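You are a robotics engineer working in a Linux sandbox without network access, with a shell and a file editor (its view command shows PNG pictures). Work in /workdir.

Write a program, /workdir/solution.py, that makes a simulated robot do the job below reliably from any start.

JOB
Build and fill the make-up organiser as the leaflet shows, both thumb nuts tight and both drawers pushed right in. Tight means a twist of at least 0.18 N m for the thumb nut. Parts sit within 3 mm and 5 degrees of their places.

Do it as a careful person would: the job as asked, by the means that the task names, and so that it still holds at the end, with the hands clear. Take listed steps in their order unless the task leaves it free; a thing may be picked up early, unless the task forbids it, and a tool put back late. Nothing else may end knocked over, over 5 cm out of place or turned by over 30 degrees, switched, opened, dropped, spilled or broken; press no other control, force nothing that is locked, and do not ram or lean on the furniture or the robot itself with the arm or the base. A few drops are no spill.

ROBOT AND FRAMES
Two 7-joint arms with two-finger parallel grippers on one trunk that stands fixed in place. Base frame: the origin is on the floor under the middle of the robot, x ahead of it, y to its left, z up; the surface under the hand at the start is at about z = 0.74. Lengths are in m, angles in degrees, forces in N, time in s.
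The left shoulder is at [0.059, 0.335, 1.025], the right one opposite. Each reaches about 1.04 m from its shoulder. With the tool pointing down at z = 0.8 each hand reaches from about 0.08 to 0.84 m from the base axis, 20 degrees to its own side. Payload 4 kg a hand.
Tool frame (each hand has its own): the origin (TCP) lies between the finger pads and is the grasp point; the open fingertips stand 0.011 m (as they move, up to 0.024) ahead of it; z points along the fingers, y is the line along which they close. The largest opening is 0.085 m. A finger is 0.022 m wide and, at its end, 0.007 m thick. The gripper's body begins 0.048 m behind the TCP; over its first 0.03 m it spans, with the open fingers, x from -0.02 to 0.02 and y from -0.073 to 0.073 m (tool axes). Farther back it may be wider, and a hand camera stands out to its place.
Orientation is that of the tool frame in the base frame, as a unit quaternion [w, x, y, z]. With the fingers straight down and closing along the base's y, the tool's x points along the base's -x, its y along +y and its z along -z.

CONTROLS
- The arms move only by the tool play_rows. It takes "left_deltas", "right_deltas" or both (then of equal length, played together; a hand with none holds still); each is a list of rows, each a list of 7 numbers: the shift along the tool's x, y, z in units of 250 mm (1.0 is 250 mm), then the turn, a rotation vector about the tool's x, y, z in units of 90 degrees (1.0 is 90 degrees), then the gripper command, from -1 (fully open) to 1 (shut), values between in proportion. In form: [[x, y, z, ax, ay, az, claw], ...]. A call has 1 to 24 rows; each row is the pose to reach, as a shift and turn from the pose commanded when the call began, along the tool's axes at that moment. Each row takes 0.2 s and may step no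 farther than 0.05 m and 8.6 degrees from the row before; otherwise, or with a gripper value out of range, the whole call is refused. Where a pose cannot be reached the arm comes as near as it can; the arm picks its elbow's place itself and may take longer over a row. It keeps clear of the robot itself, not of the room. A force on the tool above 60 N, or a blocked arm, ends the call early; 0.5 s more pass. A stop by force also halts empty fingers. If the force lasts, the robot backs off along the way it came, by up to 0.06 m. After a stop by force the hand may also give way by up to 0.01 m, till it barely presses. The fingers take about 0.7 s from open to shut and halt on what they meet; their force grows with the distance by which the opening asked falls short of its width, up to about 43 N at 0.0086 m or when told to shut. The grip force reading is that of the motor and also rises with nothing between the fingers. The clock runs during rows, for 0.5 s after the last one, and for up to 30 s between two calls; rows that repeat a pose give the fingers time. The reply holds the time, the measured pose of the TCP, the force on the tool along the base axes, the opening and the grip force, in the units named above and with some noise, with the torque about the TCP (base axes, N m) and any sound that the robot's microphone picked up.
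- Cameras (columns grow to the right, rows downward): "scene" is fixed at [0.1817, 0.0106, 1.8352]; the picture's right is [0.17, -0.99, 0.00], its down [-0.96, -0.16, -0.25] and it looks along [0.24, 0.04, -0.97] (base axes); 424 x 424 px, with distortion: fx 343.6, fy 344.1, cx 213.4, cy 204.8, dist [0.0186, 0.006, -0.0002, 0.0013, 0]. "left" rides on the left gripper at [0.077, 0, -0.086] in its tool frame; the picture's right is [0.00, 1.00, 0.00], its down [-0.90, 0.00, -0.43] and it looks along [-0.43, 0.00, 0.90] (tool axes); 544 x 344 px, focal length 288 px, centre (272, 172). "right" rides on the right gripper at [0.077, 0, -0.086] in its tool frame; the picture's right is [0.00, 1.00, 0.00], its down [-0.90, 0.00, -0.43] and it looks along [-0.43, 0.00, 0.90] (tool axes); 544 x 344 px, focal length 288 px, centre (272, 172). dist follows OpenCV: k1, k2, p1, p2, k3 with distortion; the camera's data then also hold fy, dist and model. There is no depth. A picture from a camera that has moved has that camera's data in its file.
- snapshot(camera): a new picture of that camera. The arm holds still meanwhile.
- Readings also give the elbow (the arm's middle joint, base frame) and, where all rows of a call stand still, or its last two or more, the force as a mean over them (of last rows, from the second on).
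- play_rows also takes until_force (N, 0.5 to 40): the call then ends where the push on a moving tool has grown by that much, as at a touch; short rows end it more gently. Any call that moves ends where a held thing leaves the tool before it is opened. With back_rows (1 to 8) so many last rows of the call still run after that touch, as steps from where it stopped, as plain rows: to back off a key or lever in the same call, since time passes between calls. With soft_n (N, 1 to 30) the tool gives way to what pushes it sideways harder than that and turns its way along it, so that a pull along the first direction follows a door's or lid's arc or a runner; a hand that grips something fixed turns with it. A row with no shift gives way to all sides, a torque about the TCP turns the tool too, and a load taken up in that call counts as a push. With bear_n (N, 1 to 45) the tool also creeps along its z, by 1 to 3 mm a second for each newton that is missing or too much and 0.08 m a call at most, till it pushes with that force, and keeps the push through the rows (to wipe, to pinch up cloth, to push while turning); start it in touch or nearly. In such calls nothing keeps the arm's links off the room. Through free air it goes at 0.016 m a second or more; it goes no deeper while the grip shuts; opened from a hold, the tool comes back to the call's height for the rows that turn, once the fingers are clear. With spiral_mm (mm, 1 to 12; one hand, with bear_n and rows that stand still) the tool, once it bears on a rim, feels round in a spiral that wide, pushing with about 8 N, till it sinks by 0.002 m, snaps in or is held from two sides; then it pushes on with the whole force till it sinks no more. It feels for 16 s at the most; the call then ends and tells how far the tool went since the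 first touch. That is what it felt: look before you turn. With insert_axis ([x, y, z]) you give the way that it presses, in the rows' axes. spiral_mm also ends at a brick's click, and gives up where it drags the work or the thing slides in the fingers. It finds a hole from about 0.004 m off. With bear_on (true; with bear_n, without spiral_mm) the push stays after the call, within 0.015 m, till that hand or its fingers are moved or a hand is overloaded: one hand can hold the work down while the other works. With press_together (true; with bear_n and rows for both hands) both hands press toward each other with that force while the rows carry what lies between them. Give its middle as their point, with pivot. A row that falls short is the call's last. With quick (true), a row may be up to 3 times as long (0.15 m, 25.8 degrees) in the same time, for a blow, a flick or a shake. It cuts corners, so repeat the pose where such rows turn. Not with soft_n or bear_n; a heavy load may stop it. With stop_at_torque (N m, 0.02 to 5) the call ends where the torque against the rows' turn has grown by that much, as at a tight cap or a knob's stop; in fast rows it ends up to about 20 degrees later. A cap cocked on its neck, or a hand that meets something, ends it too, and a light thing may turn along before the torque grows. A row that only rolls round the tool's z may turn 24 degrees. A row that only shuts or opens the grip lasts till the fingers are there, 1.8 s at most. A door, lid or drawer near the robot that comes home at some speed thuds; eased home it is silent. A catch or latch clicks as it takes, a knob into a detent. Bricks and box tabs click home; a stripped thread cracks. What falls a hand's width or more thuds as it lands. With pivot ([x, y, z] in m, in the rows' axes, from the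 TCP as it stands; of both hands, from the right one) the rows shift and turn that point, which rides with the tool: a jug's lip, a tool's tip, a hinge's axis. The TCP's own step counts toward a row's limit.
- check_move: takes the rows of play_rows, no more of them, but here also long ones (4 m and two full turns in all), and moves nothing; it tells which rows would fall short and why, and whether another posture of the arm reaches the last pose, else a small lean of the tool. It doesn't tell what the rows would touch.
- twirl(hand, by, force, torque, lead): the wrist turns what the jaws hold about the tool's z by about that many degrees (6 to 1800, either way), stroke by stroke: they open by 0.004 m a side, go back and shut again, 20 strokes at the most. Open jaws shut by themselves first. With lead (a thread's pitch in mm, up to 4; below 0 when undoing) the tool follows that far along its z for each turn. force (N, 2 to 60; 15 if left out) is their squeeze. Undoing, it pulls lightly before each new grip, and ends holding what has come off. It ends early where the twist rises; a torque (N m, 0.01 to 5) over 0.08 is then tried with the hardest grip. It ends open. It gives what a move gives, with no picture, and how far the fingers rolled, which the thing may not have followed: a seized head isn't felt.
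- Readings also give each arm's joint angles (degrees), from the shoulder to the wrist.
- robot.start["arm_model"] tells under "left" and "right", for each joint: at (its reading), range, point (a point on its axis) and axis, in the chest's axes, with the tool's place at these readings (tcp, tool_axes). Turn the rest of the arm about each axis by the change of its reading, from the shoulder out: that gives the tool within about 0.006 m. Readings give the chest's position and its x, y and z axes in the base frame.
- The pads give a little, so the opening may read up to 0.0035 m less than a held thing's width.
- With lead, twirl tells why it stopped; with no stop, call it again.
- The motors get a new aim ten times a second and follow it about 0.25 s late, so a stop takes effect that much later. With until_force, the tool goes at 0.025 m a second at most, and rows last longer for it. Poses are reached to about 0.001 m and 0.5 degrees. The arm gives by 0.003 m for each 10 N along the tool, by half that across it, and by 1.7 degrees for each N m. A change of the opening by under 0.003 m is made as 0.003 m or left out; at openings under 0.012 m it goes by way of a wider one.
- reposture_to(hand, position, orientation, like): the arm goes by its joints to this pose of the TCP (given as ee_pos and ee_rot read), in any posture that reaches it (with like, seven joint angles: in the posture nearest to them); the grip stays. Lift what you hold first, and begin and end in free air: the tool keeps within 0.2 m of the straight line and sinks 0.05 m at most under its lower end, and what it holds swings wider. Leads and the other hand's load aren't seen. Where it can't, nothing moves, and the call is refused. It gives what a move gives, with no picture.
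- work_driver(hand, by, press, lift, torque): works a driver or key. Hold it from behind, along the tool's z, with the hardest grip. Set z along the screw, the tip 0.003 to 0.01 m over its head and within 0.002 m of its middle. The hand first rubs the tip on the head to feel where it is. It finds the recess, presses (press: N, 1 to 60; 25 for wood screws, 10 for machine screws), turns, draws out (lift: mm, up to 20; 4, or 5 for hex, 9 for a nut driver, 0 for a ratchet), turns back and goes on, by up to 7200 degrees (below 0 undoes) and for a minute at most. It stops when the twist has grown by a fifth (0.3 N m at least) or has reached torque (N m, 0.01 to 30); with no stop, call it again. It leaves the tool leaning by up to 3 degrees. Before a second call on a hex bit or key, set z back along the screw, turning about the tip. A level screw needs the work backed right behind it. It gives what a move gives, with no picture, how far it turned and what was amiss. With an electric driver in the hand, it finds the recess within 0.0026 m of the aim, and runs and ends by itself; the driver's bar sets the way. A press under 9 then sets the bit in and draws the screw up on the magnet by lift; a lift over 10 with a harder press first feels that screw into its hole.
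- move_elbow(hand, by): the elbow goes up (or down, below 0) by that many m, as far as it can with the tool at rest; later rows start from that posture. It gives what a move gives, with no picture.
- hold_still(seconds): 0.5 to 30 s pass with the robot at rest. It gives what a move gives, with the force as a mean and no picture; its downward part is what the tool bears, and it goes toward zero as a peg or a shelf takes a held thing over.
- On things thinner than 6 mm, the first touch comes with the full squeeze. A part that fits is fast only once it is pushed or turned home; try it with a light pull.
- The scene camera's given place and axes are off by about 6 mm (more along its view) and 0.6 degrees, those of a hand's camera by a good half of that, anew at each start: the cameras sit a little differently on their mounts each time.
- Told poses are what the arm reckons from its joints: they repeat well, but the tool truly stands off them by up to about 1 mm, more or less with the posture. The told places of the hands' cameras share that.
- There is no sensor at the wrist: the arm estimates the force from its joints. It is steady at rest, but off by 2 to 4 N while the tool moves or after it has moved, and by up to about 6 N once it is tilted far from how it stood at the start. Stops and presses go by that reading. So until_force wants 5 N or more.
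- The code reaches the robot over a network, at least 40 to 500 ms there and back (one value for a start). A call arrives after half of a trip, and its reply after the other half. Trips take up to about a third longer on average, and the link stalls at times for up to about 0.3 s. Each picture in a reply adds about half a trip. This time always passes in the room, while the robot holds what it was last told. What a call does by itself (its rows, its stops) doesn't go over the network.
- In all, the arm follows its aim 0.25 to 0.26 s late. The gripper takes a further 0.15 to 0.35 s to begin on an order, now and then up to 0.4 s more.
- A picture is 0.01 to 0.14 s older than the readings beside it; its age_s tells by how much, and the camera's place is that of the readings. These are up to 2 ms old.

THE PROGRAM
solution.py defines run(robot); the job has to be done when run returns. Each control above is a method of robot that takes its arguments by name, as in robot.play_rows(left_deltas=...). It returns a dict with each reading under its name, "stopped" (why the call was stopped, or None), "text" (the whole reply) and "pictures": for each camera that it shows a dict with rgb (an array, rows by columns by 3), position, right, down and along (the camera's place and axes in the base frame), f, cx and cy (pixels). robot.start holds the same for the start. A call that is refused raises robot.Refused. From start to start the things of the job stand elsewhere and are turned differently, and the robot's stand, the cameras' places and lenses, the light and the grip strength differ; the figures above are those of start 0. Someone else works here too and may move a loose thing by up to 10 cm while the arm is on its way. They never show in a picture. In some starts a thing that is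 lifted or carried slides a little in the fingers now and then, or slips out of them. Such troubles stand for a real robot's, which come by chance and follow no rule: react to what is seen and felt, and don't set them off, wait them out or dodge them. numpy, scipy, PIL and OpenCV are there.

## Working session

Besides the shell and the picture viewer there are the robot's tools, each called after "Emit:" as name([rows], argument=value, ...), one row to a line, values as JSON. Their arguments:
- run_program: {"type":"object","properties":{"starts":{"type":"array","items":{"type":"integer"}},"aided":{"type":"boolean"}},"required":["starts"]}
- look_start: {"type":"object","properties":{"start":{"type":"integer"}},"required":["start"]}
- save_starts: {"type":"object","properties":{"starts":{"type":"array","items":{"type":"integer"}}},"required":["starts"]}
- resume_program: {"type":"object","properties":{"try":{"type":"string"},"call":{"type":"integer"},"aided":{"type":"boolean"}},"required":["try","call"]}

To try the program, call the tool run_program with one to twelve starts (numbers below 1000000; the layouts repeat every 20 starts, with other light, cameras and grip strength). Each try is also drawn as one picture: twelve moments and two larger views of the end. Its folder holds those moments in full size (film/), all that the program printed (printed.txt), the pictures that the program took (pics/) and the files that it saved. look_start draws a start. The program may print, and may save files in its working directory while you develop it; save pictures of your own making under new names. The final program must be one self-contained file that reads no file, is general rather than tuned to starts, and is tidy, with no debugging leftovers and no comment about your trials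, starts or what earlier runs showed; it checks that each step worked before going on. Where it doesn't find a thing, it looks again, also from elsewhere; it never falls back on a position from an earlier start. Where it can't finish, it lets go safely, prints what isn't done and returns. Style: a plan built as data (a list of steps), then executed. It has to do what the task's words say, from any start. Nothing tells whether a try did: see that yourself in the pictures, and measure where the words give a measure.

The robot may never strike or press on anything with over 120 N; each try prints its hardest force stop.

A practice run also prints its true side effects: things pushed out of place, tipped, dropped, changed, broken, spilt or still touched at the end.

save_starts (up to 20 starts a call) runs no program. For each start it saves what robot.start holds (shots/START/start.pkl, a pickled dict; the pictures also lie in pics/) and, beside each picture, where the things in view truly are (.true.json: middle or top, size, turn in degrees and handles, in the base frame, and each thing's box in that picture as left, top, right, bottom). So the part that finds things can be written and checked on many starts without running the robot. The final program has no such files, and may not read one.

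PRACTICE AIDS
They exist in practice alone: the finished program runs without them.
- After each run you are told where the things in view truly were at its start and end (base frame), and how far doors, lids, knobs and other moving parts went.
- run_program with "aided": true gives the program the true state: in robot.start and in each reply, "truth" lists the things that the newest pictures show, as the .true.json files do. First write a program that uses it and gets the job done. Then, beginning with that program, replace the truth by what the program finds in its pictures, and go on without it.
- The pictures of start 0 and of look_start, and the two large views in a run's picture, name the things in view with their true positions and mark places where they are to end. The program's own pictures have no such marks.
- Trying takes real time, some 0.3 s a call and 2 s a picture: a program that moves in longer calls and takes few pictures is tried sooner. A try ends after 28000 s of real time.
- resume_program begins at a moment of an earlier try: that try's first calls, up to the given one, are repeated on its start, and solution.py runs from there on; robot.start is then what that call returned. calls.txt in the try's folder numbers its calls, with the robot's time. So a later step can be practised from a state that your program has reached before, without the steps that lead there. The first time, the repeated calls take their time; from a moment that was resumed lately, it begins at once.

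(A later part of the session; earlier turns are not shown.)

View /workdir/tmp/scenes1.png

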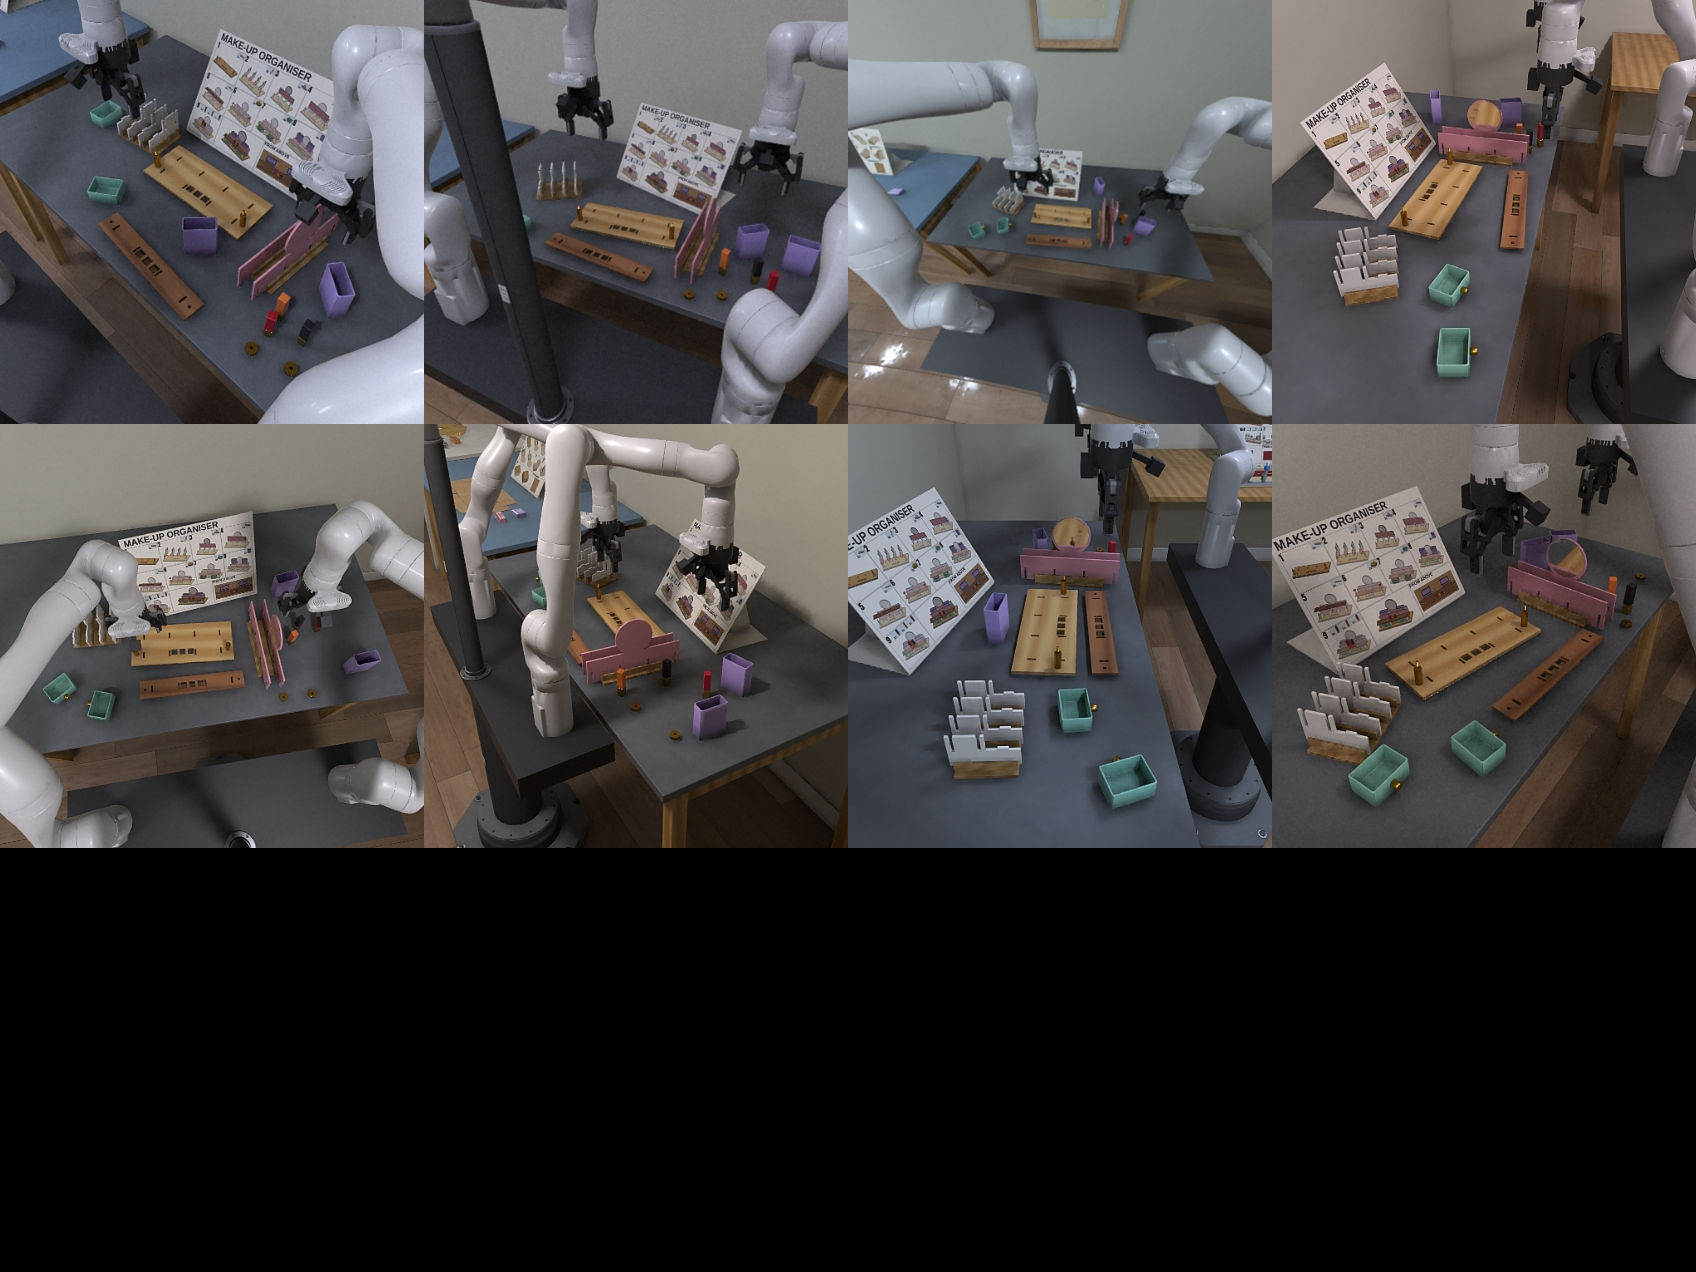

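```bash
cd /workdir; cat > mv.py <<'E'
import numpy as np, pickle
from scipy.spatial.transform import Rotation as Rot
def quat_R(q): return Rot.from_quat([q[1],q[2],q[3],q[0]]).as_matrix()
def R_quat(R):
    q=Rot.from_matrix(R).as_quat(); return [float(q[3]),float(q[0]),float(q[1]),float(q[2])]
def Rz(a): return Rot.from_euler('z',a,degrees=True).as_matrix()
def Ry(a): return Rot.from_euler('y',a,degrees=True).as_matrix()
def Rx(a): return Rot.from_euler('x',a,degrees=True).as_matrix()
DOWN=np.diag([-1.,1.,-1.])
CAMP=np.array([0.077,0,-0.086]); CAMA=np.array([-0.43,0,0.903])
class Bot:
    def __init__(s,robot):
        s.r=robot; s.last=robot.start
        s.cmd={h:(np.array(s.last[h+'_ee_pos']),quat_R(s.last[h+'_ee_rot'])) for h in('left','right')}
        s.grip={'left':-1,'right':-1}
        s.shots=[]
    def pose(s,h): return np.array(s.last[h+'_ee_pos']),quat_R(s.last[h+'_ee_rot'])
    def move(s,h,p,R,step=0.045,ang=8,grip=None,**kw):
        p=np.array(p,float)
        if grip is not None: s.grip[h]=grip
        while True:
            p0,R0=s.cmd[h]
            d=R0.T@(p-p0); rv=Rot.from_matrix(R0.T@R).as_rotvec()
            n=max(1,int(np.ceil(max(np.linalg.norm(d)/step,np.degrees(np.linalg.norm(rv))/ang))))
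            m=min(n,24)
            rows=[list(d*(i/n)/0.25)+list(rv*(i/n)/(np.pi/2))+[s.grip[h]] for i in range(1,m+1)]
            rows=[[float(x) for x in r] for r in rows]
            s.last=s.r.play_rows(**{h+'_deltas':rows},**kw)
            s.cmd[h]=(p0+R0@d*(m/n),R0@Rot.from_rotvec(rv*m/n).as_matrix())
            if s.last['stopped']:
                print('stopped',s.last['stopped']); s.cmd[h]=s.pose(h); break
            if m==n: break
        pp,RR=s.pose(h)
        e=np.linalg.norm(pp-p)
        if e>0.002: print('short',h,pp-p, s.last['text'][:300])
        return s.last
    def look(s,h,target,dist,yaw,pitch):
        R=Rz(yaw)@Ry(-pitch)@DOWN
        cam=np.array(target)-R@CAMA*dist
        s.move(h,cam-R@CAMP,R)
        return s.snap(h)
    def snap(s,c):
        r=s.r.snapshot(camera=c)
        s.last=r
        pic=dict(r['pictures'][c]); pic['hand']=c; pic['read']={k:v for k,v in r.items() if k not in('pictures',)}
        s.shots.append(pic)
        return pic
    def save(s): pickle.dump(s.shots,open('shots.pkl','wb'))
E
cat mv.py > solution.py; cat >> solution.py <<'E'
def run(robot):
    b=Bot(robot)
    r=b.move('left',[0.45,0.15,1.1],DOWN)
    print(r['text'], r.keys(), r['pictures'].keys())
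    r=b.move('right',[0.35,-0.5,1.1],DOWN)
    b.look('left',[0.76,0.15,0.85],0.40,0,15)
    for y in (0.30,0.2,0.1,0.0):
        for x,z in ((0.70,0.79),(0.76,0.87),(0.81,0.93)):
            b.look('left',[x,y,z],0.24,0,15)
    print(b.last['text'])
    b.save()
E
```

```text
(no output)
```

Emit:
run_program(starts=[0], aided=true)

```text
start 0: the program ran to its end; ended at 33 s after 28 calls; force stops 0; side effects: none; picture: runs/002_start0/film.png
truly, at the start (base frame, m): organiser base middle [0.516, 0.152, 0.777], turned -72.0 degrees; stepped wall panel middle [0.53, 0.519, 0.789], turned -92.0 degrees; stepped wall panel middle [0.528, 0.477, 0.789], turned -92.0 degrees; stepped wall panel middle [0.526, 0.435, 0.789], turned -92.0 degrees; stepped wall panel middle [0.525, 0.393, 0.789], turned -92.0 degrees; slotted divider middle [0.401, -0.083, 0.785], turned 174.0 degrees; mirror panel middle [0.397, -0.127, 0.837], turned 174.0 degrees; deck board middle [0.322, 0.13, 0.753], turned -89.0 degrees; small drawer middle [0.305, 0.366, 0.759], turned -179.0 degrees; brush cup middle [0.581, -0.343, 0.789], turned 154.0 degrees; small drawer middle [0.341, 0.492, 0.759], turned -13.0 degrees; brush cup middle [0.682, -0.169, 0.789], turned 88.0 degrees; lipstick middle [0.442, -0.344, 0.781], turned -57.0 degrees; lipstick middle [0.415, -0.219, 0.781], turned -77.0 degrees; lipstick middle [0.485, -0.287, 0.781], turned -112.0 degrees; thumb nut middle [0.292, -0.223, 0.746], turned -7.0 degrees
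truly, at the end (base frame, m): organiser base middle [0.516, 0.152, 0.777], turned -72.0 degrees; stepped wall panel middle [0.53, 0.519, 0.789], turned -92.0 degrees; stepped wall panel middle [0.528, 0.477, 0.789], turned -92.0 degrees; stepped wall panel middle [0.526, 0.435, 0.789], turned -92.0 degrees; stepped wall panel middle [0.525, 0.393, 0.789], turned -92.0 degrees; slotted divider middle [0.401, -0.083, 0.785], turned 174.0 degrees; mirror panel middle [0.397, -0.127, 0.837], turned 174.0 degrees; deck board middle [0.322, 0.13, 0.753], turned -89.0 degrees; brush cup middle [0.581, -0.343, 0.789], turned 154.0 degrees; small drawer middle [0.341, 0.492, 0.759], turned -13.0 degrees; brush cup middle [0.682, -0.169, 0.789], turned 88.0 degrees; lipstick middle [0.442, -0.344, 0.781], turned -57.0 degrees; lipstick middle [0.415, -0.219, 0.781], turned -77.0 degrees; lipstick middle [0.485, -0.287, 0.781], turned -112.0 degrees; thumb nut middle [0.292, -0.223, 0.746], turned -7.0 degrees; thumb nut middle [0.35, -0.268, 0.746], turned -3.0 degrees
clock: 1.3
left_ee_pos: [0.4497, 0.15, 1.1002]
left_ee_rot: [0.001, -0.001, 1.0, 0.0]
left_ft_force: [0.8, 1.1, 0.1]
left_wrist_torque: [0.02, 0.16, -0.07]
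left_finger_gap: 0.0851
left_finger_force: 0.2
left_joint angles: [-2.2, 20.1, -40.0, 76.7, 12.9, 87.6, 143.3]
left_elbow: [0.201, 0.342, 1.421]
right_ee_pos: [0.531, -0.3338, 0.9989]
right_ee_rot: [0.001, 0.0, 1.0, 0.0]
right_ft_force: [0.1, 0.1, -0.5]
right_wrist_torque: [-0.01, 0.1, -0.02]
right_finger_gap: 0.0851
right_finger_force: 0.1
right_joint angles: [-36.9, 39.4, -66.4, 82.9, 36.1, 81.0, 149.9]
right_elbow: [0.2641, -0.4949, 1.3539]
left joints allow a turn about the tool's z of: [70.0, -340.0]
chest position: [0.0, -0.0001, 1.0249]
chest axes: [[1.0, 0.0, 0.0], [0.0, 1.0, 0.0], [0.0, 0.0, 1.0]] dict_keys(['stopped', 'text', 'clock', 'left_ee_pos', 'left_ee_rot', 'left_ft_force', 'left_wrist_torque', 'left_finger_gap', 'left_finger_force', 'left_joint angles', 'left_elbow', 'right_ee_pos', 'right_ee_rot', 'right_ft_force', 'right_wrist_torque', 'right_finger_gap', 'right_finger_force', 'right_joint angles', 'right_elbow', "left joints allow a turn about the tool's z of", 'chest position', 'chest axes', 'truth', 'pictures']) dict_keys([])
short left [-0.02315992  0.0003     -0.02738477] clock: 32.5
left_ee_pos: [0.7277, 0.0003, 1.0221]
left_ee_rot: [0.132, 0.001, 0.991, -0.001]
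left_ft_force: [-0.1, 1.0, -0.7]
left_wrist_torque: [-0.15, -0.1, -0.07]
left_finger_gap: 0.0851
left_finger_force: 0.0
left_joint angles: [28.7, 65.5, -26.0, 3.0, 33.0, 98.4, 152.0]
left_elbow: [0.398, 0.15
taken
```

```bash
cd /workdir; ls runs/002_start0 runs/002_start0/*/; cat runs/002_start0/calls.txt | head -8; tail -30 runs/002_start0/printed.txt; cat > mont.py <<'E'
import sys
from PIL import Image
def mont(files,out,cols=3,scale=1,rot=False):
    ims=[Image.open(f).convert('RGB') for f in files]
    if rot: ims=[i.rotate(180) for i in ims]
    w=max(i.size[0] for i in ims);h=max(i.size[1] for i in ims)
    w=int(w*scale);h=int(h*scale)
    W=Image.new('RGB',(w*cols,h*((len(ims)+cols-1)//cols)))
    for k,i in enumerate(ims): W.paste(i.resize((int(i.size[0]*scale),int(i.size[1]*scale)),Image.LANCZOS),(w*(k%cols),h*(k//cols)))
    W.save(out)
if __name__=='__main__':
    mont(sys.argv[5:],sys.argv[1],int(sys.argv[2]),float(sys.argv[3]),sys.argv[4]=='1')
E
python3 mont.py tmp/m.png 3 1 1 runs/002_start0/pics/*left.png
```

```text
runs/002_start0:
calls.txt
film
film.png
pics
printed.txt
shots.pkl
solution.py

runs/002_start0/film/:
00_0s.png
01_5s.png
02_5s.png
03_10s.png
04_10s.png
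05_16s.png
06_16s.png
07_23s.png
08_23s.png
09_28s.png
10_28s.png
11_33s.png

runs/002_start0/pics/:
000_left.json
000_left.png
000_right.json
000_right.png
000_scene.json
000_scene.png
005_left.json
005_left.png
007_left.json
007_left.png
009_left.json
009_left.png
012_left.json
012_left.png
014_left.json
014_left.png
017_left.json
017_left.png
019_left.json
019_left.png
021_left.json
021_left.png
024_left.json
024_left.png
026_left.json
026_left.png
028_left.json
028_left.png
031_left.json
031_left.png
033_left.json
033_left.png
1 1.3 s play_rows
2 3.6 s play_rows
3 5.3 s play_rows
4 5.7 s snapshot
5 7.9 s play_rows
6 8.2 s snapshot
7 9.9 s play_rows
8 10.4 s snapshot
clock: 1.3
left_ee_pos: [0.4497, 0.15, 1.1002]
left_ee_rot: [0.001, -0.001, 1.0, 0.0]
left_ft_force: [0.8, 1.1, 0.1]
left_wrist_torque: [0.02, 0.16, -0.07]
left_finger_gap: 0.0851
left_finger_force: 0.2
left_joint angles: [-2.2, 20.1, -40.0, 76.7, 12.9, 87.6, 143.3]
left_elbow: [0.201, 0.342, 1.421]
right_ee_pos: [0.531, -0.3338, 0.9989]
right_ee_rot: [0.001, 0.0, 1.0, 0.0]
right_ft_force: [0.1, 0.1, -0.5]
right_wrist_torque: [-0.01, 0.1, -0.02]
right_finger_gap: 0.0851
right_finger_force: 0.1
right_joint angles: [-36.9, 39.4, -66.4, 82.9, 36.1, 81.0, 149.9]
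right_elbow: [0.2641, -0.4949, 1.3539]
left joints allow a turn about the tool's z of: [70.0, -340.0]
chest position: [0.0, -0.0001, 1.0249]
chest axes: [[1.0, 0.0, 0.0], [0.0, 1.0, 0.0], [0.0, 0.0, 1.0]] dict_keys(['stopped', 'text', 'clock', 'left_ee_pos', 'left_ee_rot', 'left_ft_force', 'left_wrist_torque', 'left_finger_gap', 'left_finger_force', 'left_joint angles', 'left_elbow', 'right_ee_pos', 'right_ee_rot', 'right_ft_force', 'right_wrist_torque', 'right_finger_gap', 'right_finger_force', 'right_joint angles', 'right_elbow', "left joints allow a turn about the tool's z of", 'chest position', 'chest axes', 'truth', 'pictures']) dict_keys([])
short left [-0.02315992  0.0003     -0.02738477] clock: 32.5
left_ee_pos: [0.7277, 0.0003, 1.0221]
left_ee_rot: [0.132, 0.001, 0.991, -0.001]
left_ft_force: [-0.1, 1.0, -0.7]
left_wrist_torque: [-0.15, -0.1, -0.07]
left_finger_gap: 0.0851
left_finger_force: 0.0
left_joint angles: [28.7, 65.5, -26.0, 3.0, 33.0, 98.4, 152.0]
left_elbow: [0.398, 0.15
taken
```

View /workdir/tmp/m.png

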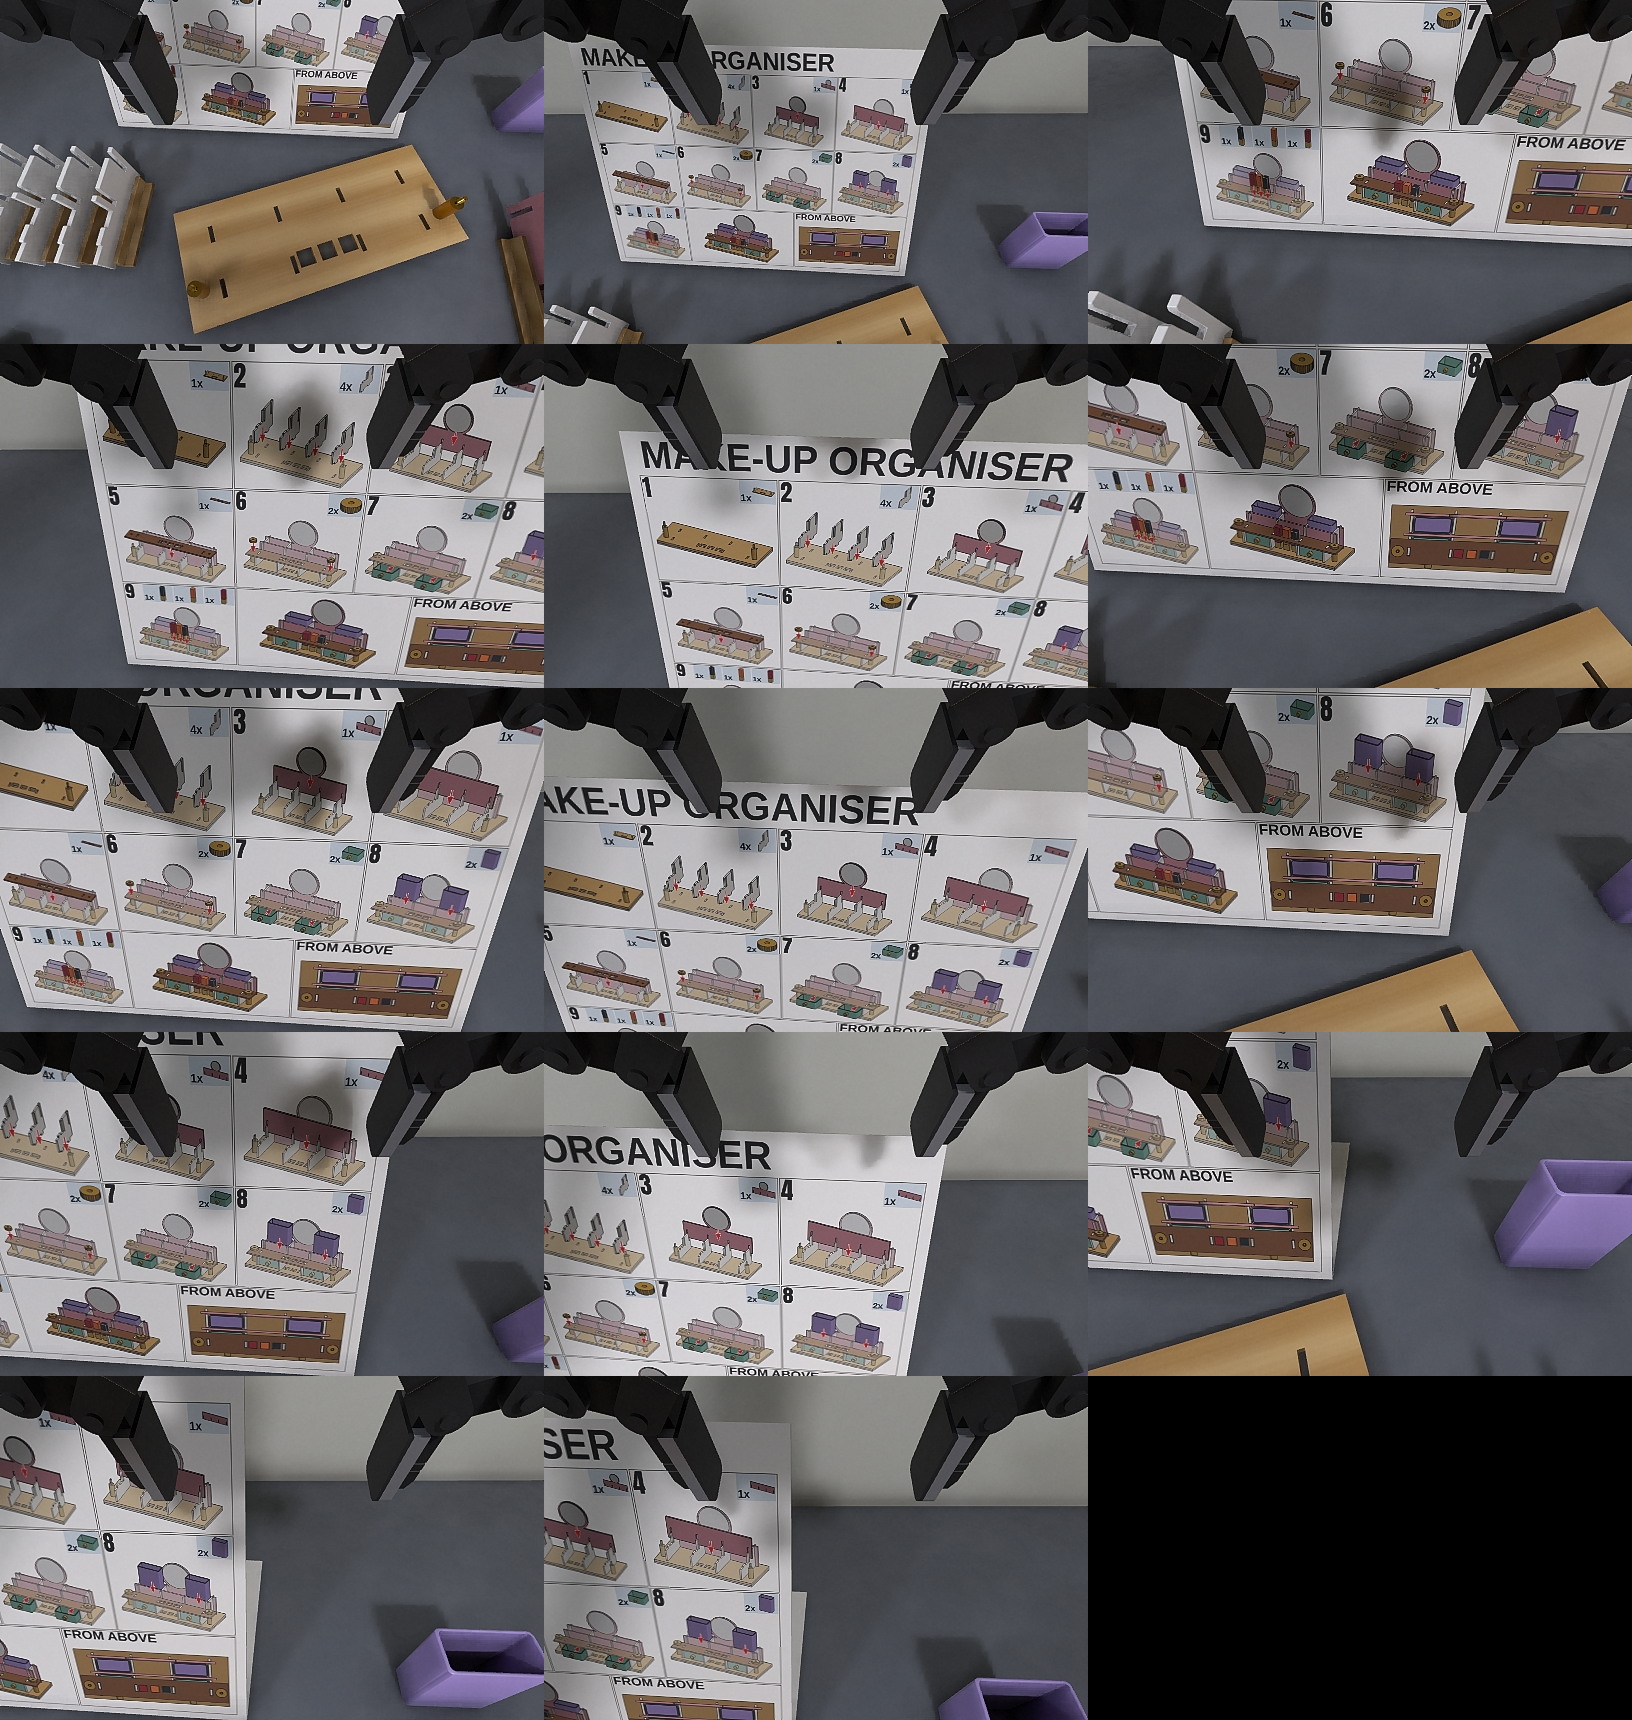

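```bash
cd /workdir; python3 -c "
from PIL import Image
P='runs/002_start0/pics/'
def c(n,b,s): 
    i=Image.open(P+n+'_left.png').rotate(180).crop(b); return i.resize((i.size[0]*s,i.size[1]*s),Image.BICUBIC)
W=Image.new('RGB',(1700,1300))
W.paste(c('014',(0,125,520,250),3),(0,0))
W.paste(c('012',(230,130,544,260),5),(0,380))
W.paste(c('007',(110,120,420,235),2),(0,1040))
W.save('tmp/m.png')
"
```

```text
(no output)
```

View /workdir/tmp/m.png

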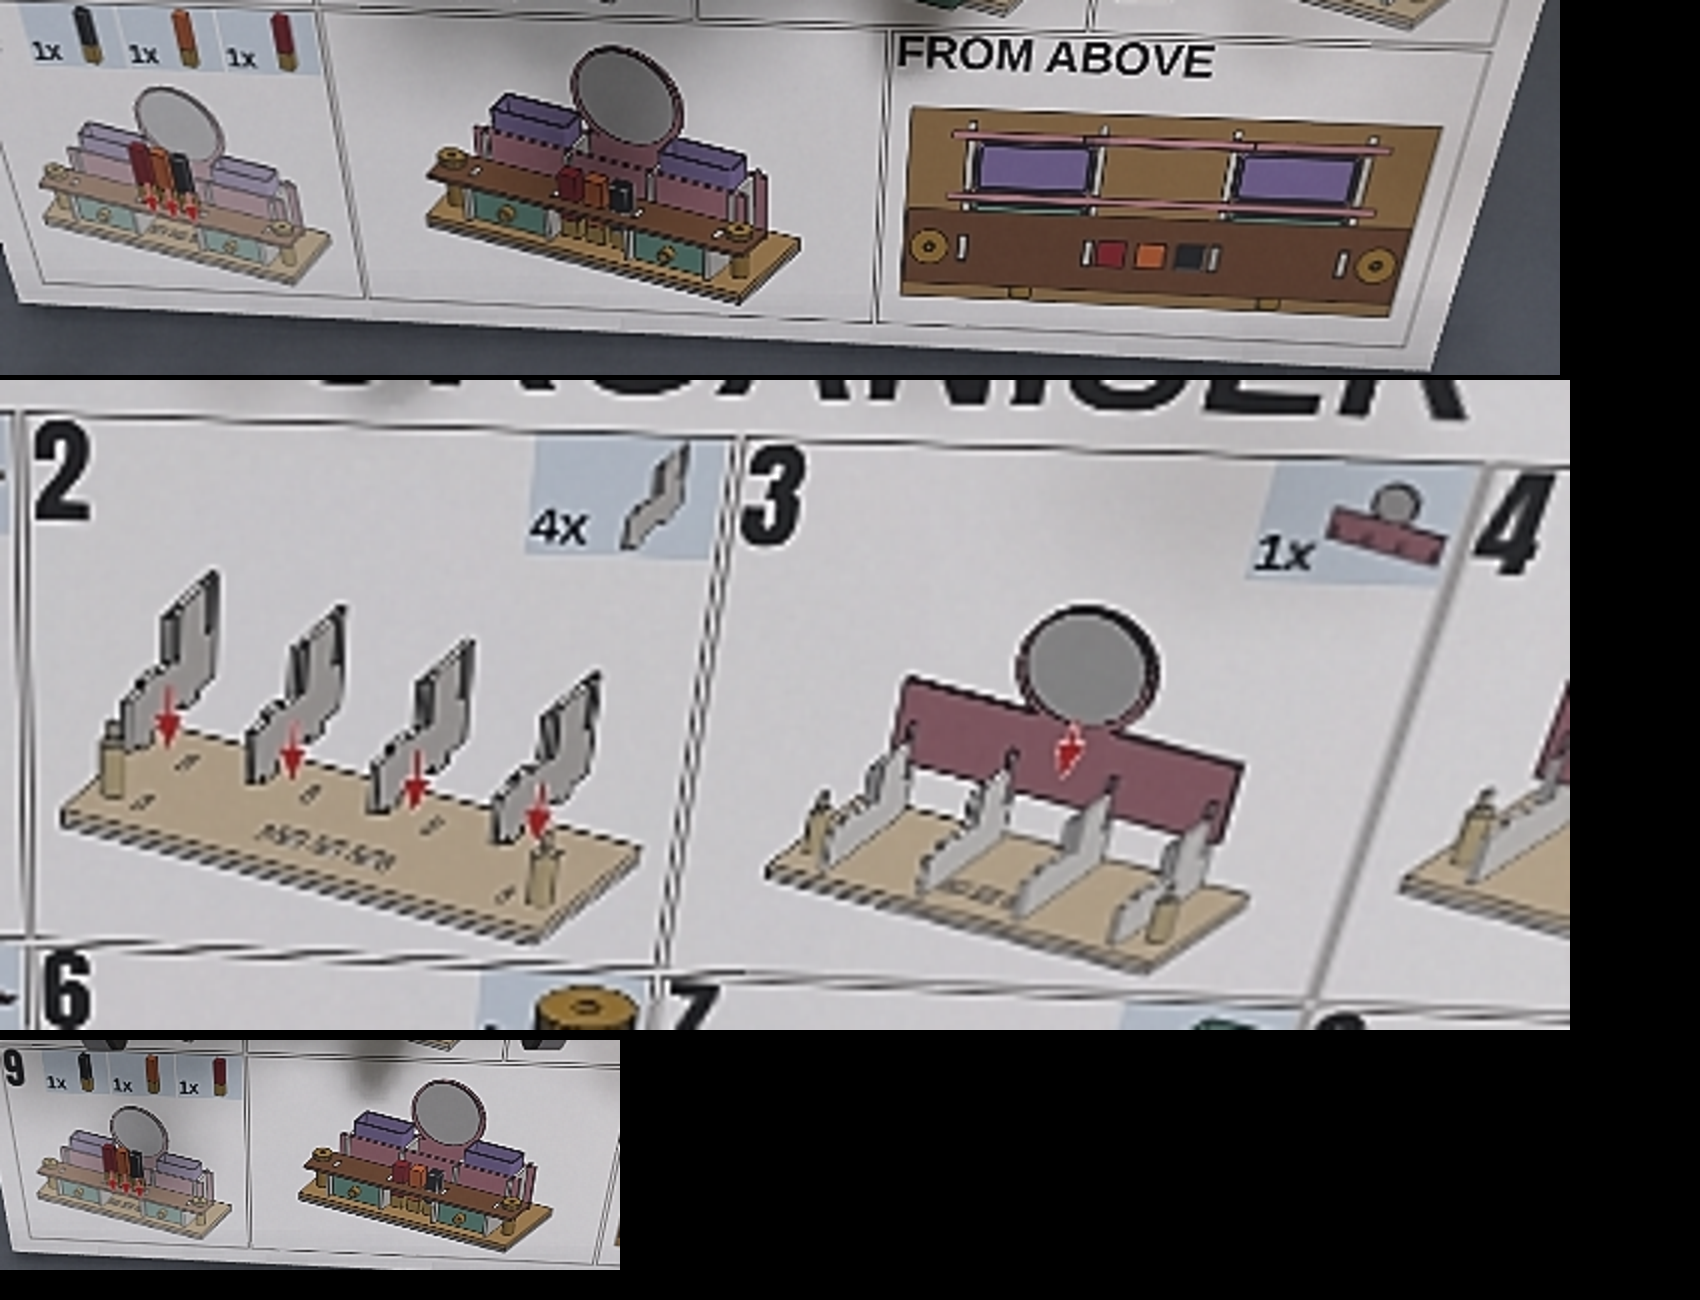

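```bash
cd /workdir; cat mv.py > solution.py; cat >> solution.py <<'E'
def run(robot):
    b=Bot(robot)
    b.move('right',[0.35,-0.5,1.1],DOWN)
    L='left';R='right'
    # base from above
    b.look(L,[0.516,0.152,0.75],0.30,18,-25.5)
    for t in (-0.12,0,0.12):
        c=np.array([0.516,0.152,0.75])+Rz(18)@np.array([0,t,0])
        b.look(L,c,0.19,18,-20)
    for t in (-0.14,0,0.14):
        c=np.array([0.516,0.152,0.76])+Rz(18)@np.array([-0.03,t,0])
        b.look(L,c,0.20,18,20)
    # deck
    b.look(L,[0.322,0.13,0.75],0.30,0,-25.5)
    for t in (-0.12,0,0.12):
        b.look(L,[0.322,0.13+t,0.75],0.18,0,-20)
    for t in (-0.12,0.12):
        b.look(L,[0.322,0.13+t,0.75],0.20,0,20)
    # drawers
    b.look(L,[0.305,0.366,0.76],0.17,0,-25)
    b.look(L,[0.341,0.492,0.76],0.17,0,-25)
    b.look(L,[0.305,0.366,0.76],0.2,0,20)
    b.look(L,[0.341,0.492,0.76],0.2,0,20)
    # walls
    b.move(L,[0.45,0.45,1.0],DOWN)
    b.look(L,[0.527,0.456,0.8],0.22,-2,-25.5)
    b.look(L,[0.527,0.456,0.8],0.22,-2,0)
    b.look(L,[0.527,0.456,0.8],0.22,-2,25)
    b.look(L,[0.527,0.51,0.8],0.22,-92,0)
    b.look(L,[0.527,0.51,0.79],0.22,-92,30)
    b.look(L,[0.527,0.51,0.79],0.22,-92,45)
    b.look(L,[0.527,0.51,0.79],0.22,-60,30)
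    b.move(L,[0.45,0.45,1.05],DOWN)
    b.look(L,[0.527,0.40,0.79],0.22,88,30)
    b.move(L,[0.45,0.45,1.1],DOWN)
    # right side
    b.look(R,[0.40,-0.105,0.82],0.36,-6,-25.5)
    b.look(R,[0.40,-0.105,0.82],0.34,84,-25.5)
    b.look(R,[0.40,-0.127,0.82],0.30,84,15)
    b.look(R,[0.40,-0.127,0.82],0.30,84,35)
    b.look(R,[0.32,-0.127,0.8],0.22,84,30)
    b.look(R,[0.48,-0.127,0.8],0.22,84,30)
    b.move(R,[0.35,-0.35,1.05],DOWN)
    b.look(R,[0.32,-0.24,0.75],0.17,0,-20)
    b.look(R,[0.32,-0.24,0.75],0.19,0,15)
    b.look(R,[0.45,-0.29,0.79],0.22,0,15)
    b.look(R,[0.45,-0.29,0.79],0.22,0,-25)
    b.look(R,[0.581,-0.343,0.83],0.18,-26,-25)
    b.look(R,[0.682,-0.169,0.83],0.18,0,-25)
    b.look(R,[0.682,-0.169,0.80],0.2,0,20)
    b.move(R,[0.35,-0.5,1.1],DOWN)
    b.move(L,[0.40,0.1,1.1],Rz(-96)@DOWN)
    b.look(L,[0.40,-0.09,0.82],0.30,-96,15)
    b.look(L,[0.40,-0.09,0.82],0.30,-96,35)
    b.look(L,[0.32,-0.083,0.79],0.22,-96,30)
    b.look(L,[0.48,-0.083,0.79],0.22,-96,30)
    b.save()
E
python3 -c "
from mont import mont
mont([f'shots/{s}/pics/000_left.png' for s in range(1,13)],'tmp/m.png',3,1,True)"
```

```text
(no output)
```

View /workdir/tmp/m.png

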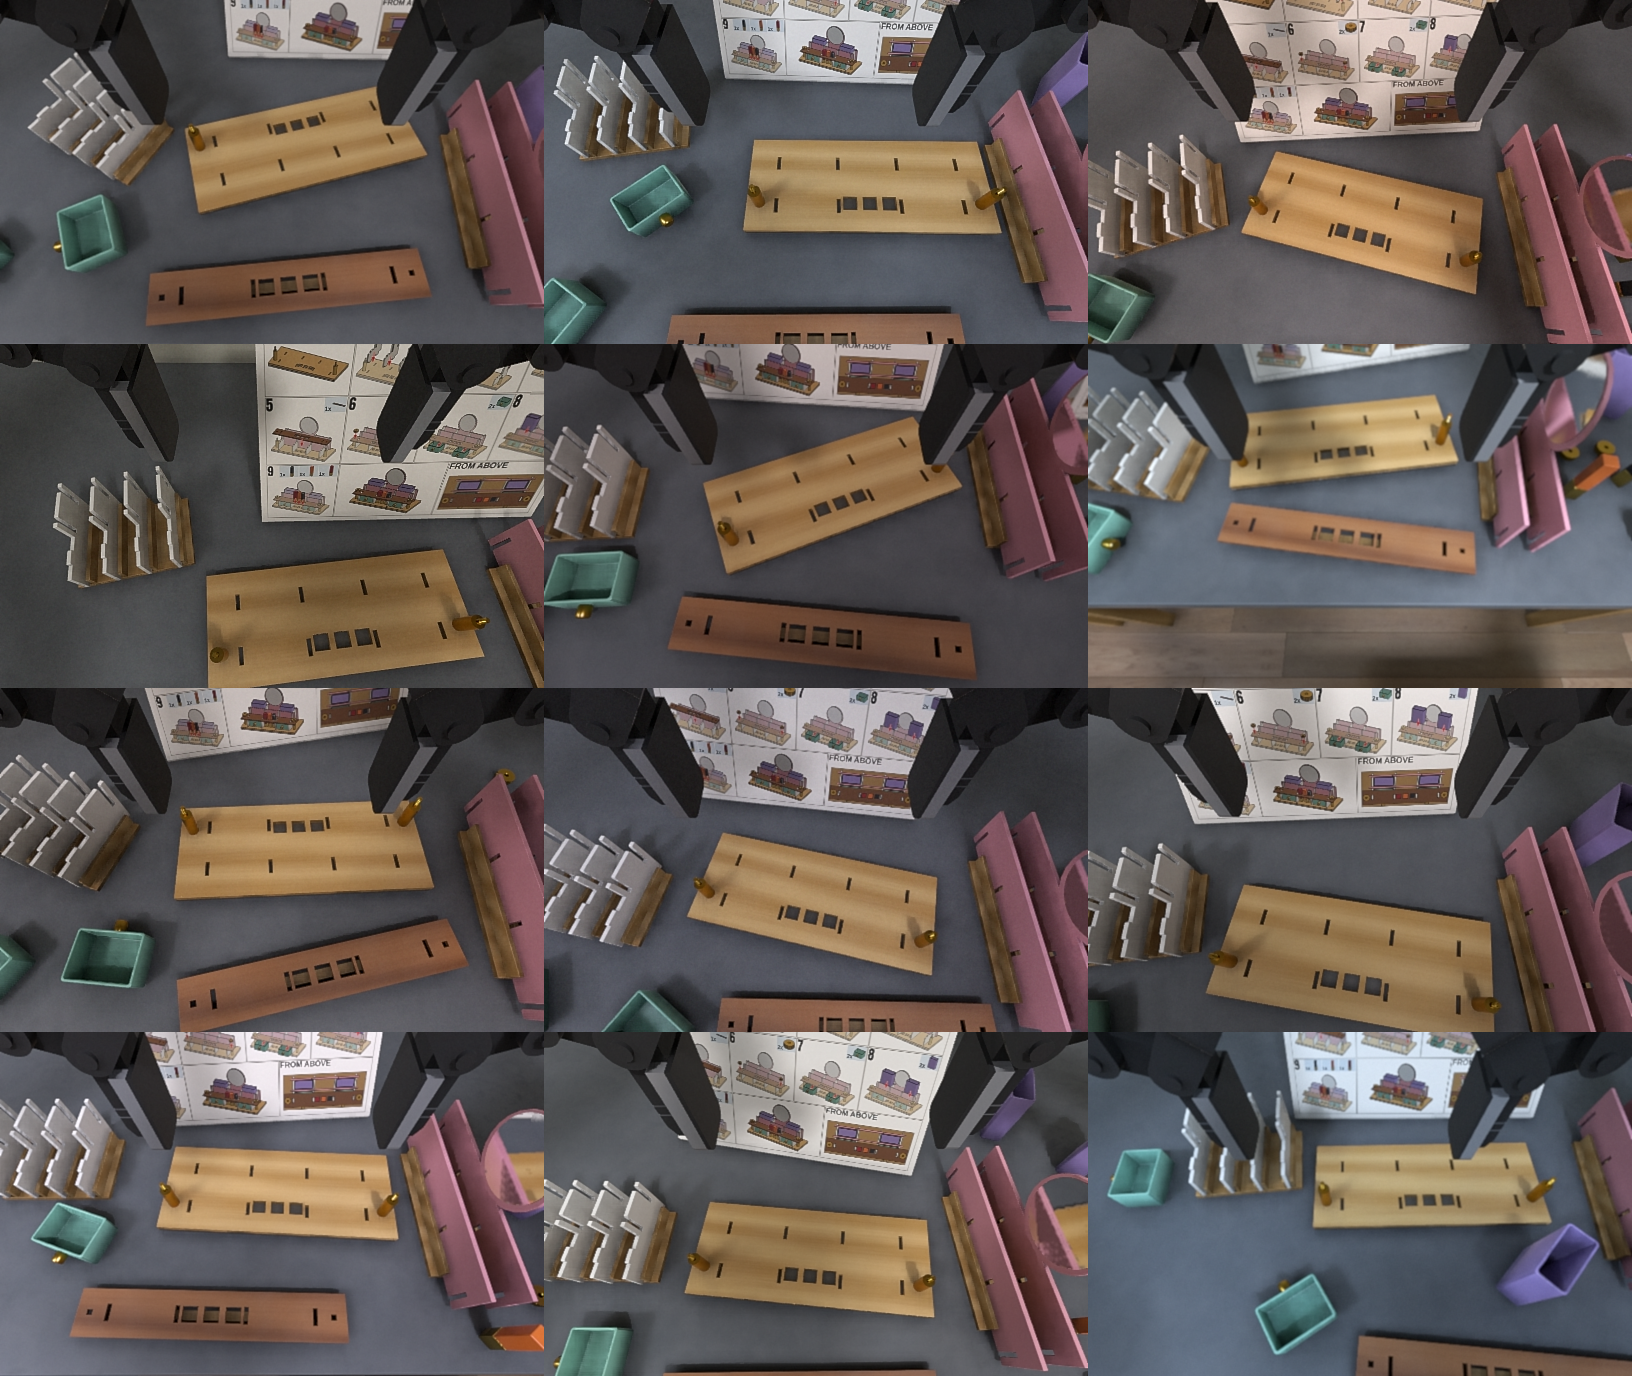

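Emit:
run_program(starts=[0], aided=true)

```text
start 0: the program ran to its end; ended at 137 s after 91 calls; force stops 1, the hardest at 60 N; side effects: none; picture: runs/003_start0/film.png
truly, at the start (base frame, m): organiser base middle [0.516, 0.152, 0.777], turned -72.0 degrees; stepped wall panel middle [0.53, 0.519, 0.789], turned -92.0 degrees; stepped wall panel middle [0.528, 0.477, 0.789], turned -92.0 degrees; stepped wall panel middle [0.526, 0.435, 0.789], turned -92.0 degrees; stepped wall panel middle [0.525, 0.393, 0.789], turned -92.0 degrees; slotted divider middle [0.401, -0.083, 0.785], turned 174.0 degrees; mirror panel middle [0.397, -0.127, 0.837], turned 174.0 degrees; deck board middle [0.322, 0.13, 0.753], turned -89.0 degrees; small drawer middle [0.305, 0.366, 0.759], turned -179.0 degrees; brush cup middle [0.581, -0.343, 0.789], turned 154.0 degrees; small drawer middle [0.341, 0.492, 0.759], turned -13.0 degrees; brush cup middle [0.682, -0.169, 0.789], turned 88.0 degrees; lipstick middle [0.442, -0.344, 0.781], turned -57.0 degrees; lipstick middle [0.415, -0.219, 0.781], turned -77.0 degrees; lipstick middle [0.485, -0.287, 0.781], turned -112.0 degrees; thumb nut middle [0.292, -0.223, 0.746], turned -7.0 degrees
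truly, at the end (base frame, m): organiser base middle [0.516, 0.152, 0.777], turned -72.0 degrees; stepped wall panel middle [0.528, 0.477, 0.789], turned -92.0 degrees; stepped wall panel middle [0.526, 0.435, 0.789], turned -92.0 degrees; stepped wall panel middle [0.508, 0.394, 0.789], turned -93.0 degrees; slotted divider middle [0.401, -0.083, 0.785], turned 174.0 degrees; mirror panel middle [0.397, -0.127, 0.837], turned 174.0 degrees; deck board middle [0.322, 0.13, 0.753], turned -89.0 degrees; small drawer middle [0.305, 0.366, 0.759], turned -179.0 degrees; brush cup middle [0.581, -0.343, 0.789], turned 154.0 degrees; small drawer middle [0.341, 0.492, 0.759], turned -13.0 degrees; brush cup middle [0.682, -0.169, 0.789], turned 88.0 degrees; lipstick middle [0.442, -0.344, 0.781], turned -57.0 degrees; lipstick middle [0.415, -0.219, 0.781], turned -77.0 degrees; lipstick middle [0.485, -0.287, 0.781], turned -112.0 degrees; thumb nut middle [0.292, -0.223, 0.746], turned -7.0 degrees; thumb nut middle [0.35, -0.268, 0.746], turned -3.0 degrees
35]
left_ee_rot: [-0.061, -0.42, 0.862, 0.277]
left_ft_force: [1.1, -0.5, 0.7]
left_wrist_torque: [0.08, 0.04, 0.04]
left_finger_gap: 0.0851
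left_finger_force: 0.1
left_joint angles: [18.5, 74.1, 23.2, 13.7, 0.3, 118.2, 121.3]
left_elbow: [0.4461, 0.2069
short right [-0.1911  0.      0.0112] clock: 122.8
left_ee_pos: [0.6461, 0.2614, 0.8938]
left_ee_rot: [-0.061, -0.42, 0.862, 0.277]
left_ft_force: [1.6, -0.3, 1.8]
left_wrist_torque: [0.06, 0.1, 0.04]
left_finger_gap: 0.0851
left_finger_force: 0.0
left_joint angles: [18.5, 74.1, 23.2, 13.7, 0.3, 118.3, 121.3]
left_elbow: [0.4461, 0.2069
short left [ 0.2474  0.1594 -0.2089] clock: 123.9
left_ee_pos: [0.6474, 0.2594, 0.8911]
left_ee_rot: [-0.059, -0.409, 0.869, 0.274]
left_ft_force: [1.6, -0.5, 1.7]
left_wrist_torque: [-0.01, 0.04, -0.01]
left_finger_gap: 0.0851
left_finger_force: 0.0
left_joint angles: [19.2, 73.1, 23.0, 16.4, 0.6, 115.9, 122.4]
left_elbow: [0.4431, 0.
short left [ 0.24514745  0.37815353 -0.16934109] clock: 125.7
left_ee_pos: [0.6554, 0.3857, 0.8158]
left_ee_rot: [0.054, -0.369, 0.87, 0.324]
left_ft_force: [1.6, 0.8, 2.1]
left_wrist_torque: [-0.2, 0.1, 0.14]
left_finger_gap: 0.0851
left_finger_force: 0.1
left_joint angles: [22.7, 65.7, 29.0, 55.5, 9.6, 76.4, 124.2]
left_elbow: [0.4181, 0.1869, 1
short left [ 0.19696182  0.30856413 -0.16513524] clock: 127.8
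left_ee_pos: [0.6125, 0.3664, 0.7765]
left_ee_rot: [0.21, -0.311, 0.844, 0.383]
left_ft_force: [3.3, 1.3, 8.1]
left_wrist_torque: [-0.42, -0.3, 0.07]
left_finger_gap: 0.0855
left_finger_force: 0.7
left_joint angles: [42.1, 67.3, 38.3, 83.2, 20.1, 50.1, 103.8]
left_elbow: [0.3542, 0.074,
stopped stopped in row 3 (left hand): the force on the tool passed its limit at 60 N (the readings are from after the stop); the commanded pose is now the measured one
short left [ 0.30581868  0.38272003 -0.11236642] clock: 129.7
left_ee_pos: [0.6333, 0.3709, 0.7664]
left_ee_rot: [0.203, -0.314, 0.849, 0.373]
left_ft_force: [-2.0, 1.5, 7.8]
left_wrist_torque: [-0.24, 0.1, 0.12]
left_finger_gap: 0.0842
left_finger_force: 0.1
left_joint angles: [38.7, 68.5, 36.6, 78.6, 19.7, 51.2, 105.4]
left_elbow: [0.3708, 0.090
short left [ 0.01581868  0.03712003 -0.01436642] clock: 135.9
left_ee_pos: [0.5033, 0.0253, 0.8644]
left_ee_rot: [0.193, 0.644, 0.728, -0.133]
left_ft_force: [-1.1, 0.3, -0.5]
left_wrist_torque: [0.03, -0.07, 0.09]
left_finger_gap: 0.0851
left_finger_force: 0.2
left_joint angles: [-15.2, 91.2, -111.1, 103.2, 91.8, 84.2, 175.2]
left_elbow: [0.4622,
```

```bash
cd /workdir; grep -n -E "^(short|stopped)" runs/003_start0/printed.txt | cut -c1-150; python3 -c "
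import pickle
S=pickle.load(open('runs/003_start0/shots.pkl','rb'))
for i,s in enumerate(S):
    h=s['hand'];r=s['read']
    print(i,h,r['clock'],r[h+'_ee_pos'],r[h+'_ee_rot'],r[h+'_joint angles'])
print(S[0]['read']['truth'][:2])
from PIL import Image
for i,s in enumerate(S): Image.fromarray(s['rgb']).save(f'tmp/e{i:02d}.png')
from mont import mont
mont([f'tmp/e{i:02d}.png' for i in range(0,12)],'tmp/m.png',3,1,True)
mont([f'tmp/e{i:02d}.png' for i in range(12,24)],'tmp/m2.png',3,1,True)
mont([f'tmp/e{i:02d}.png' for i in range(25,37)],'tmp/m3.png',3,1,True)
"
```

```text
1:short left [ 2.12339146e-04 -1.05500000e-01 -1.67406364e-05] clock: 35.9
10:short left [ 3.44407804e-05 -1.05300000e-01  3.63372518e-04] clock: 39.2
19:short left [ 0.00013444 -0.1058      0.00026337] clock: 42.1
28:short left [ 0.03221234 -0.0684     -0.00701674] clock: 45.9
37:short left [ 0.03201234 -0.0691     -0.01611674] clock: 48.8
46:short left [ 0.0629 -0.0679 -0.0531] clock: 52.0
55:short left [ 0.02680399 -0.06966172 -0.06226225] clock: 54.1
64:short left [ 0.02828928 -0.07031423 -0.05506   ] clock: 57.3
73:short left [ 0.02632447 -0.06971832 -0.04576655] clock: 59.6
82:short left [-0.00691423 -0.10598928 -0.06156   ] clock: 63.2
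91:short left [-0.01509783 -0.15582845 -0.03236642] clock: 64.9
100:short left [-0.02161451 -0.17385162 -0.01381757] clock: 66.6
109:short left [ 0.01858602 -0.19718321 -0.03186642] clock: 69.4
118:short left [ 0.1648 -0.221  -0.1285] clock: 73.2
127:short left [ 0.10849783 -0.08917155 -0.01996642] clock: 76.3
136:short left [ 0.1964 -0.1883 -0.2063] clock: 78.4
145:short right [ 0.00438269 -0.00821357  0.00251923] clock: 84.5
154:short right [-0.04444745  0.00414647  0.00205891] clock: 87.4
163:short right [-0.05966182  0.00943587  0.00206476] clock: 89.4
172:short right [-0.00751868 -0.01982003  0.02943358] clock: 93.1
181:short right [-0.01611868 -0.07122003  0.03003358] clock: 95.6
190:short right [-0.0624 -0.03    0.0227] clock: 99.5
199:short right [-0.02155458 -0.0248      0.02739523] clock: 101.6
208:short right [-0.009213   -0.0115      0.02436218] clock: 104.1
217:short right [-0.02664115 -0.0489      0.00993401] clock: 106.3
226:short right [-0.03096116 -0.0729      0.00265728] clock: 108.8
235:short right [-0.06014764 -0.11047884 -0.01483785] clock: 111.1
244:short right [-0.08668468 -0.2254     -0.01583785] clock: 114.7
253:short right [-0.07648766 -0.186      -0.00811674] clock: 117.8
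262:short right [-0.1911  0.      0.0112] clock: 122.8
271:short left [ 0.2474  0.1594 -0.2089] clock: 123.9
280:short left [ 0.24514745  0.37815353 -0.16934109] clock: 125.7
289:short left [ 0.19696182  0.30856413 -0.16513524] clock: 127.8
298:stopped stopped in row 3 (left hand): the force on the tool passed its limit at 60 N (the readings are from after the stop); the commanded pose is
299:short left [ 0.30581868  0.38272003 -0.11236642] clock: 129.7
308:short left [ 0.01581868  0.03712003 -0.01436642] clock: 135.9Traceback (most recent call last):
  File "<string>", line 6, in <module>
    print(i,h,r['clock'],r[h+'_ee_pos'],r[h+'_ee_rot'],r[h+'_joint angles'])
              ~^^^^^^^^^
KeyError: 'clock'
```

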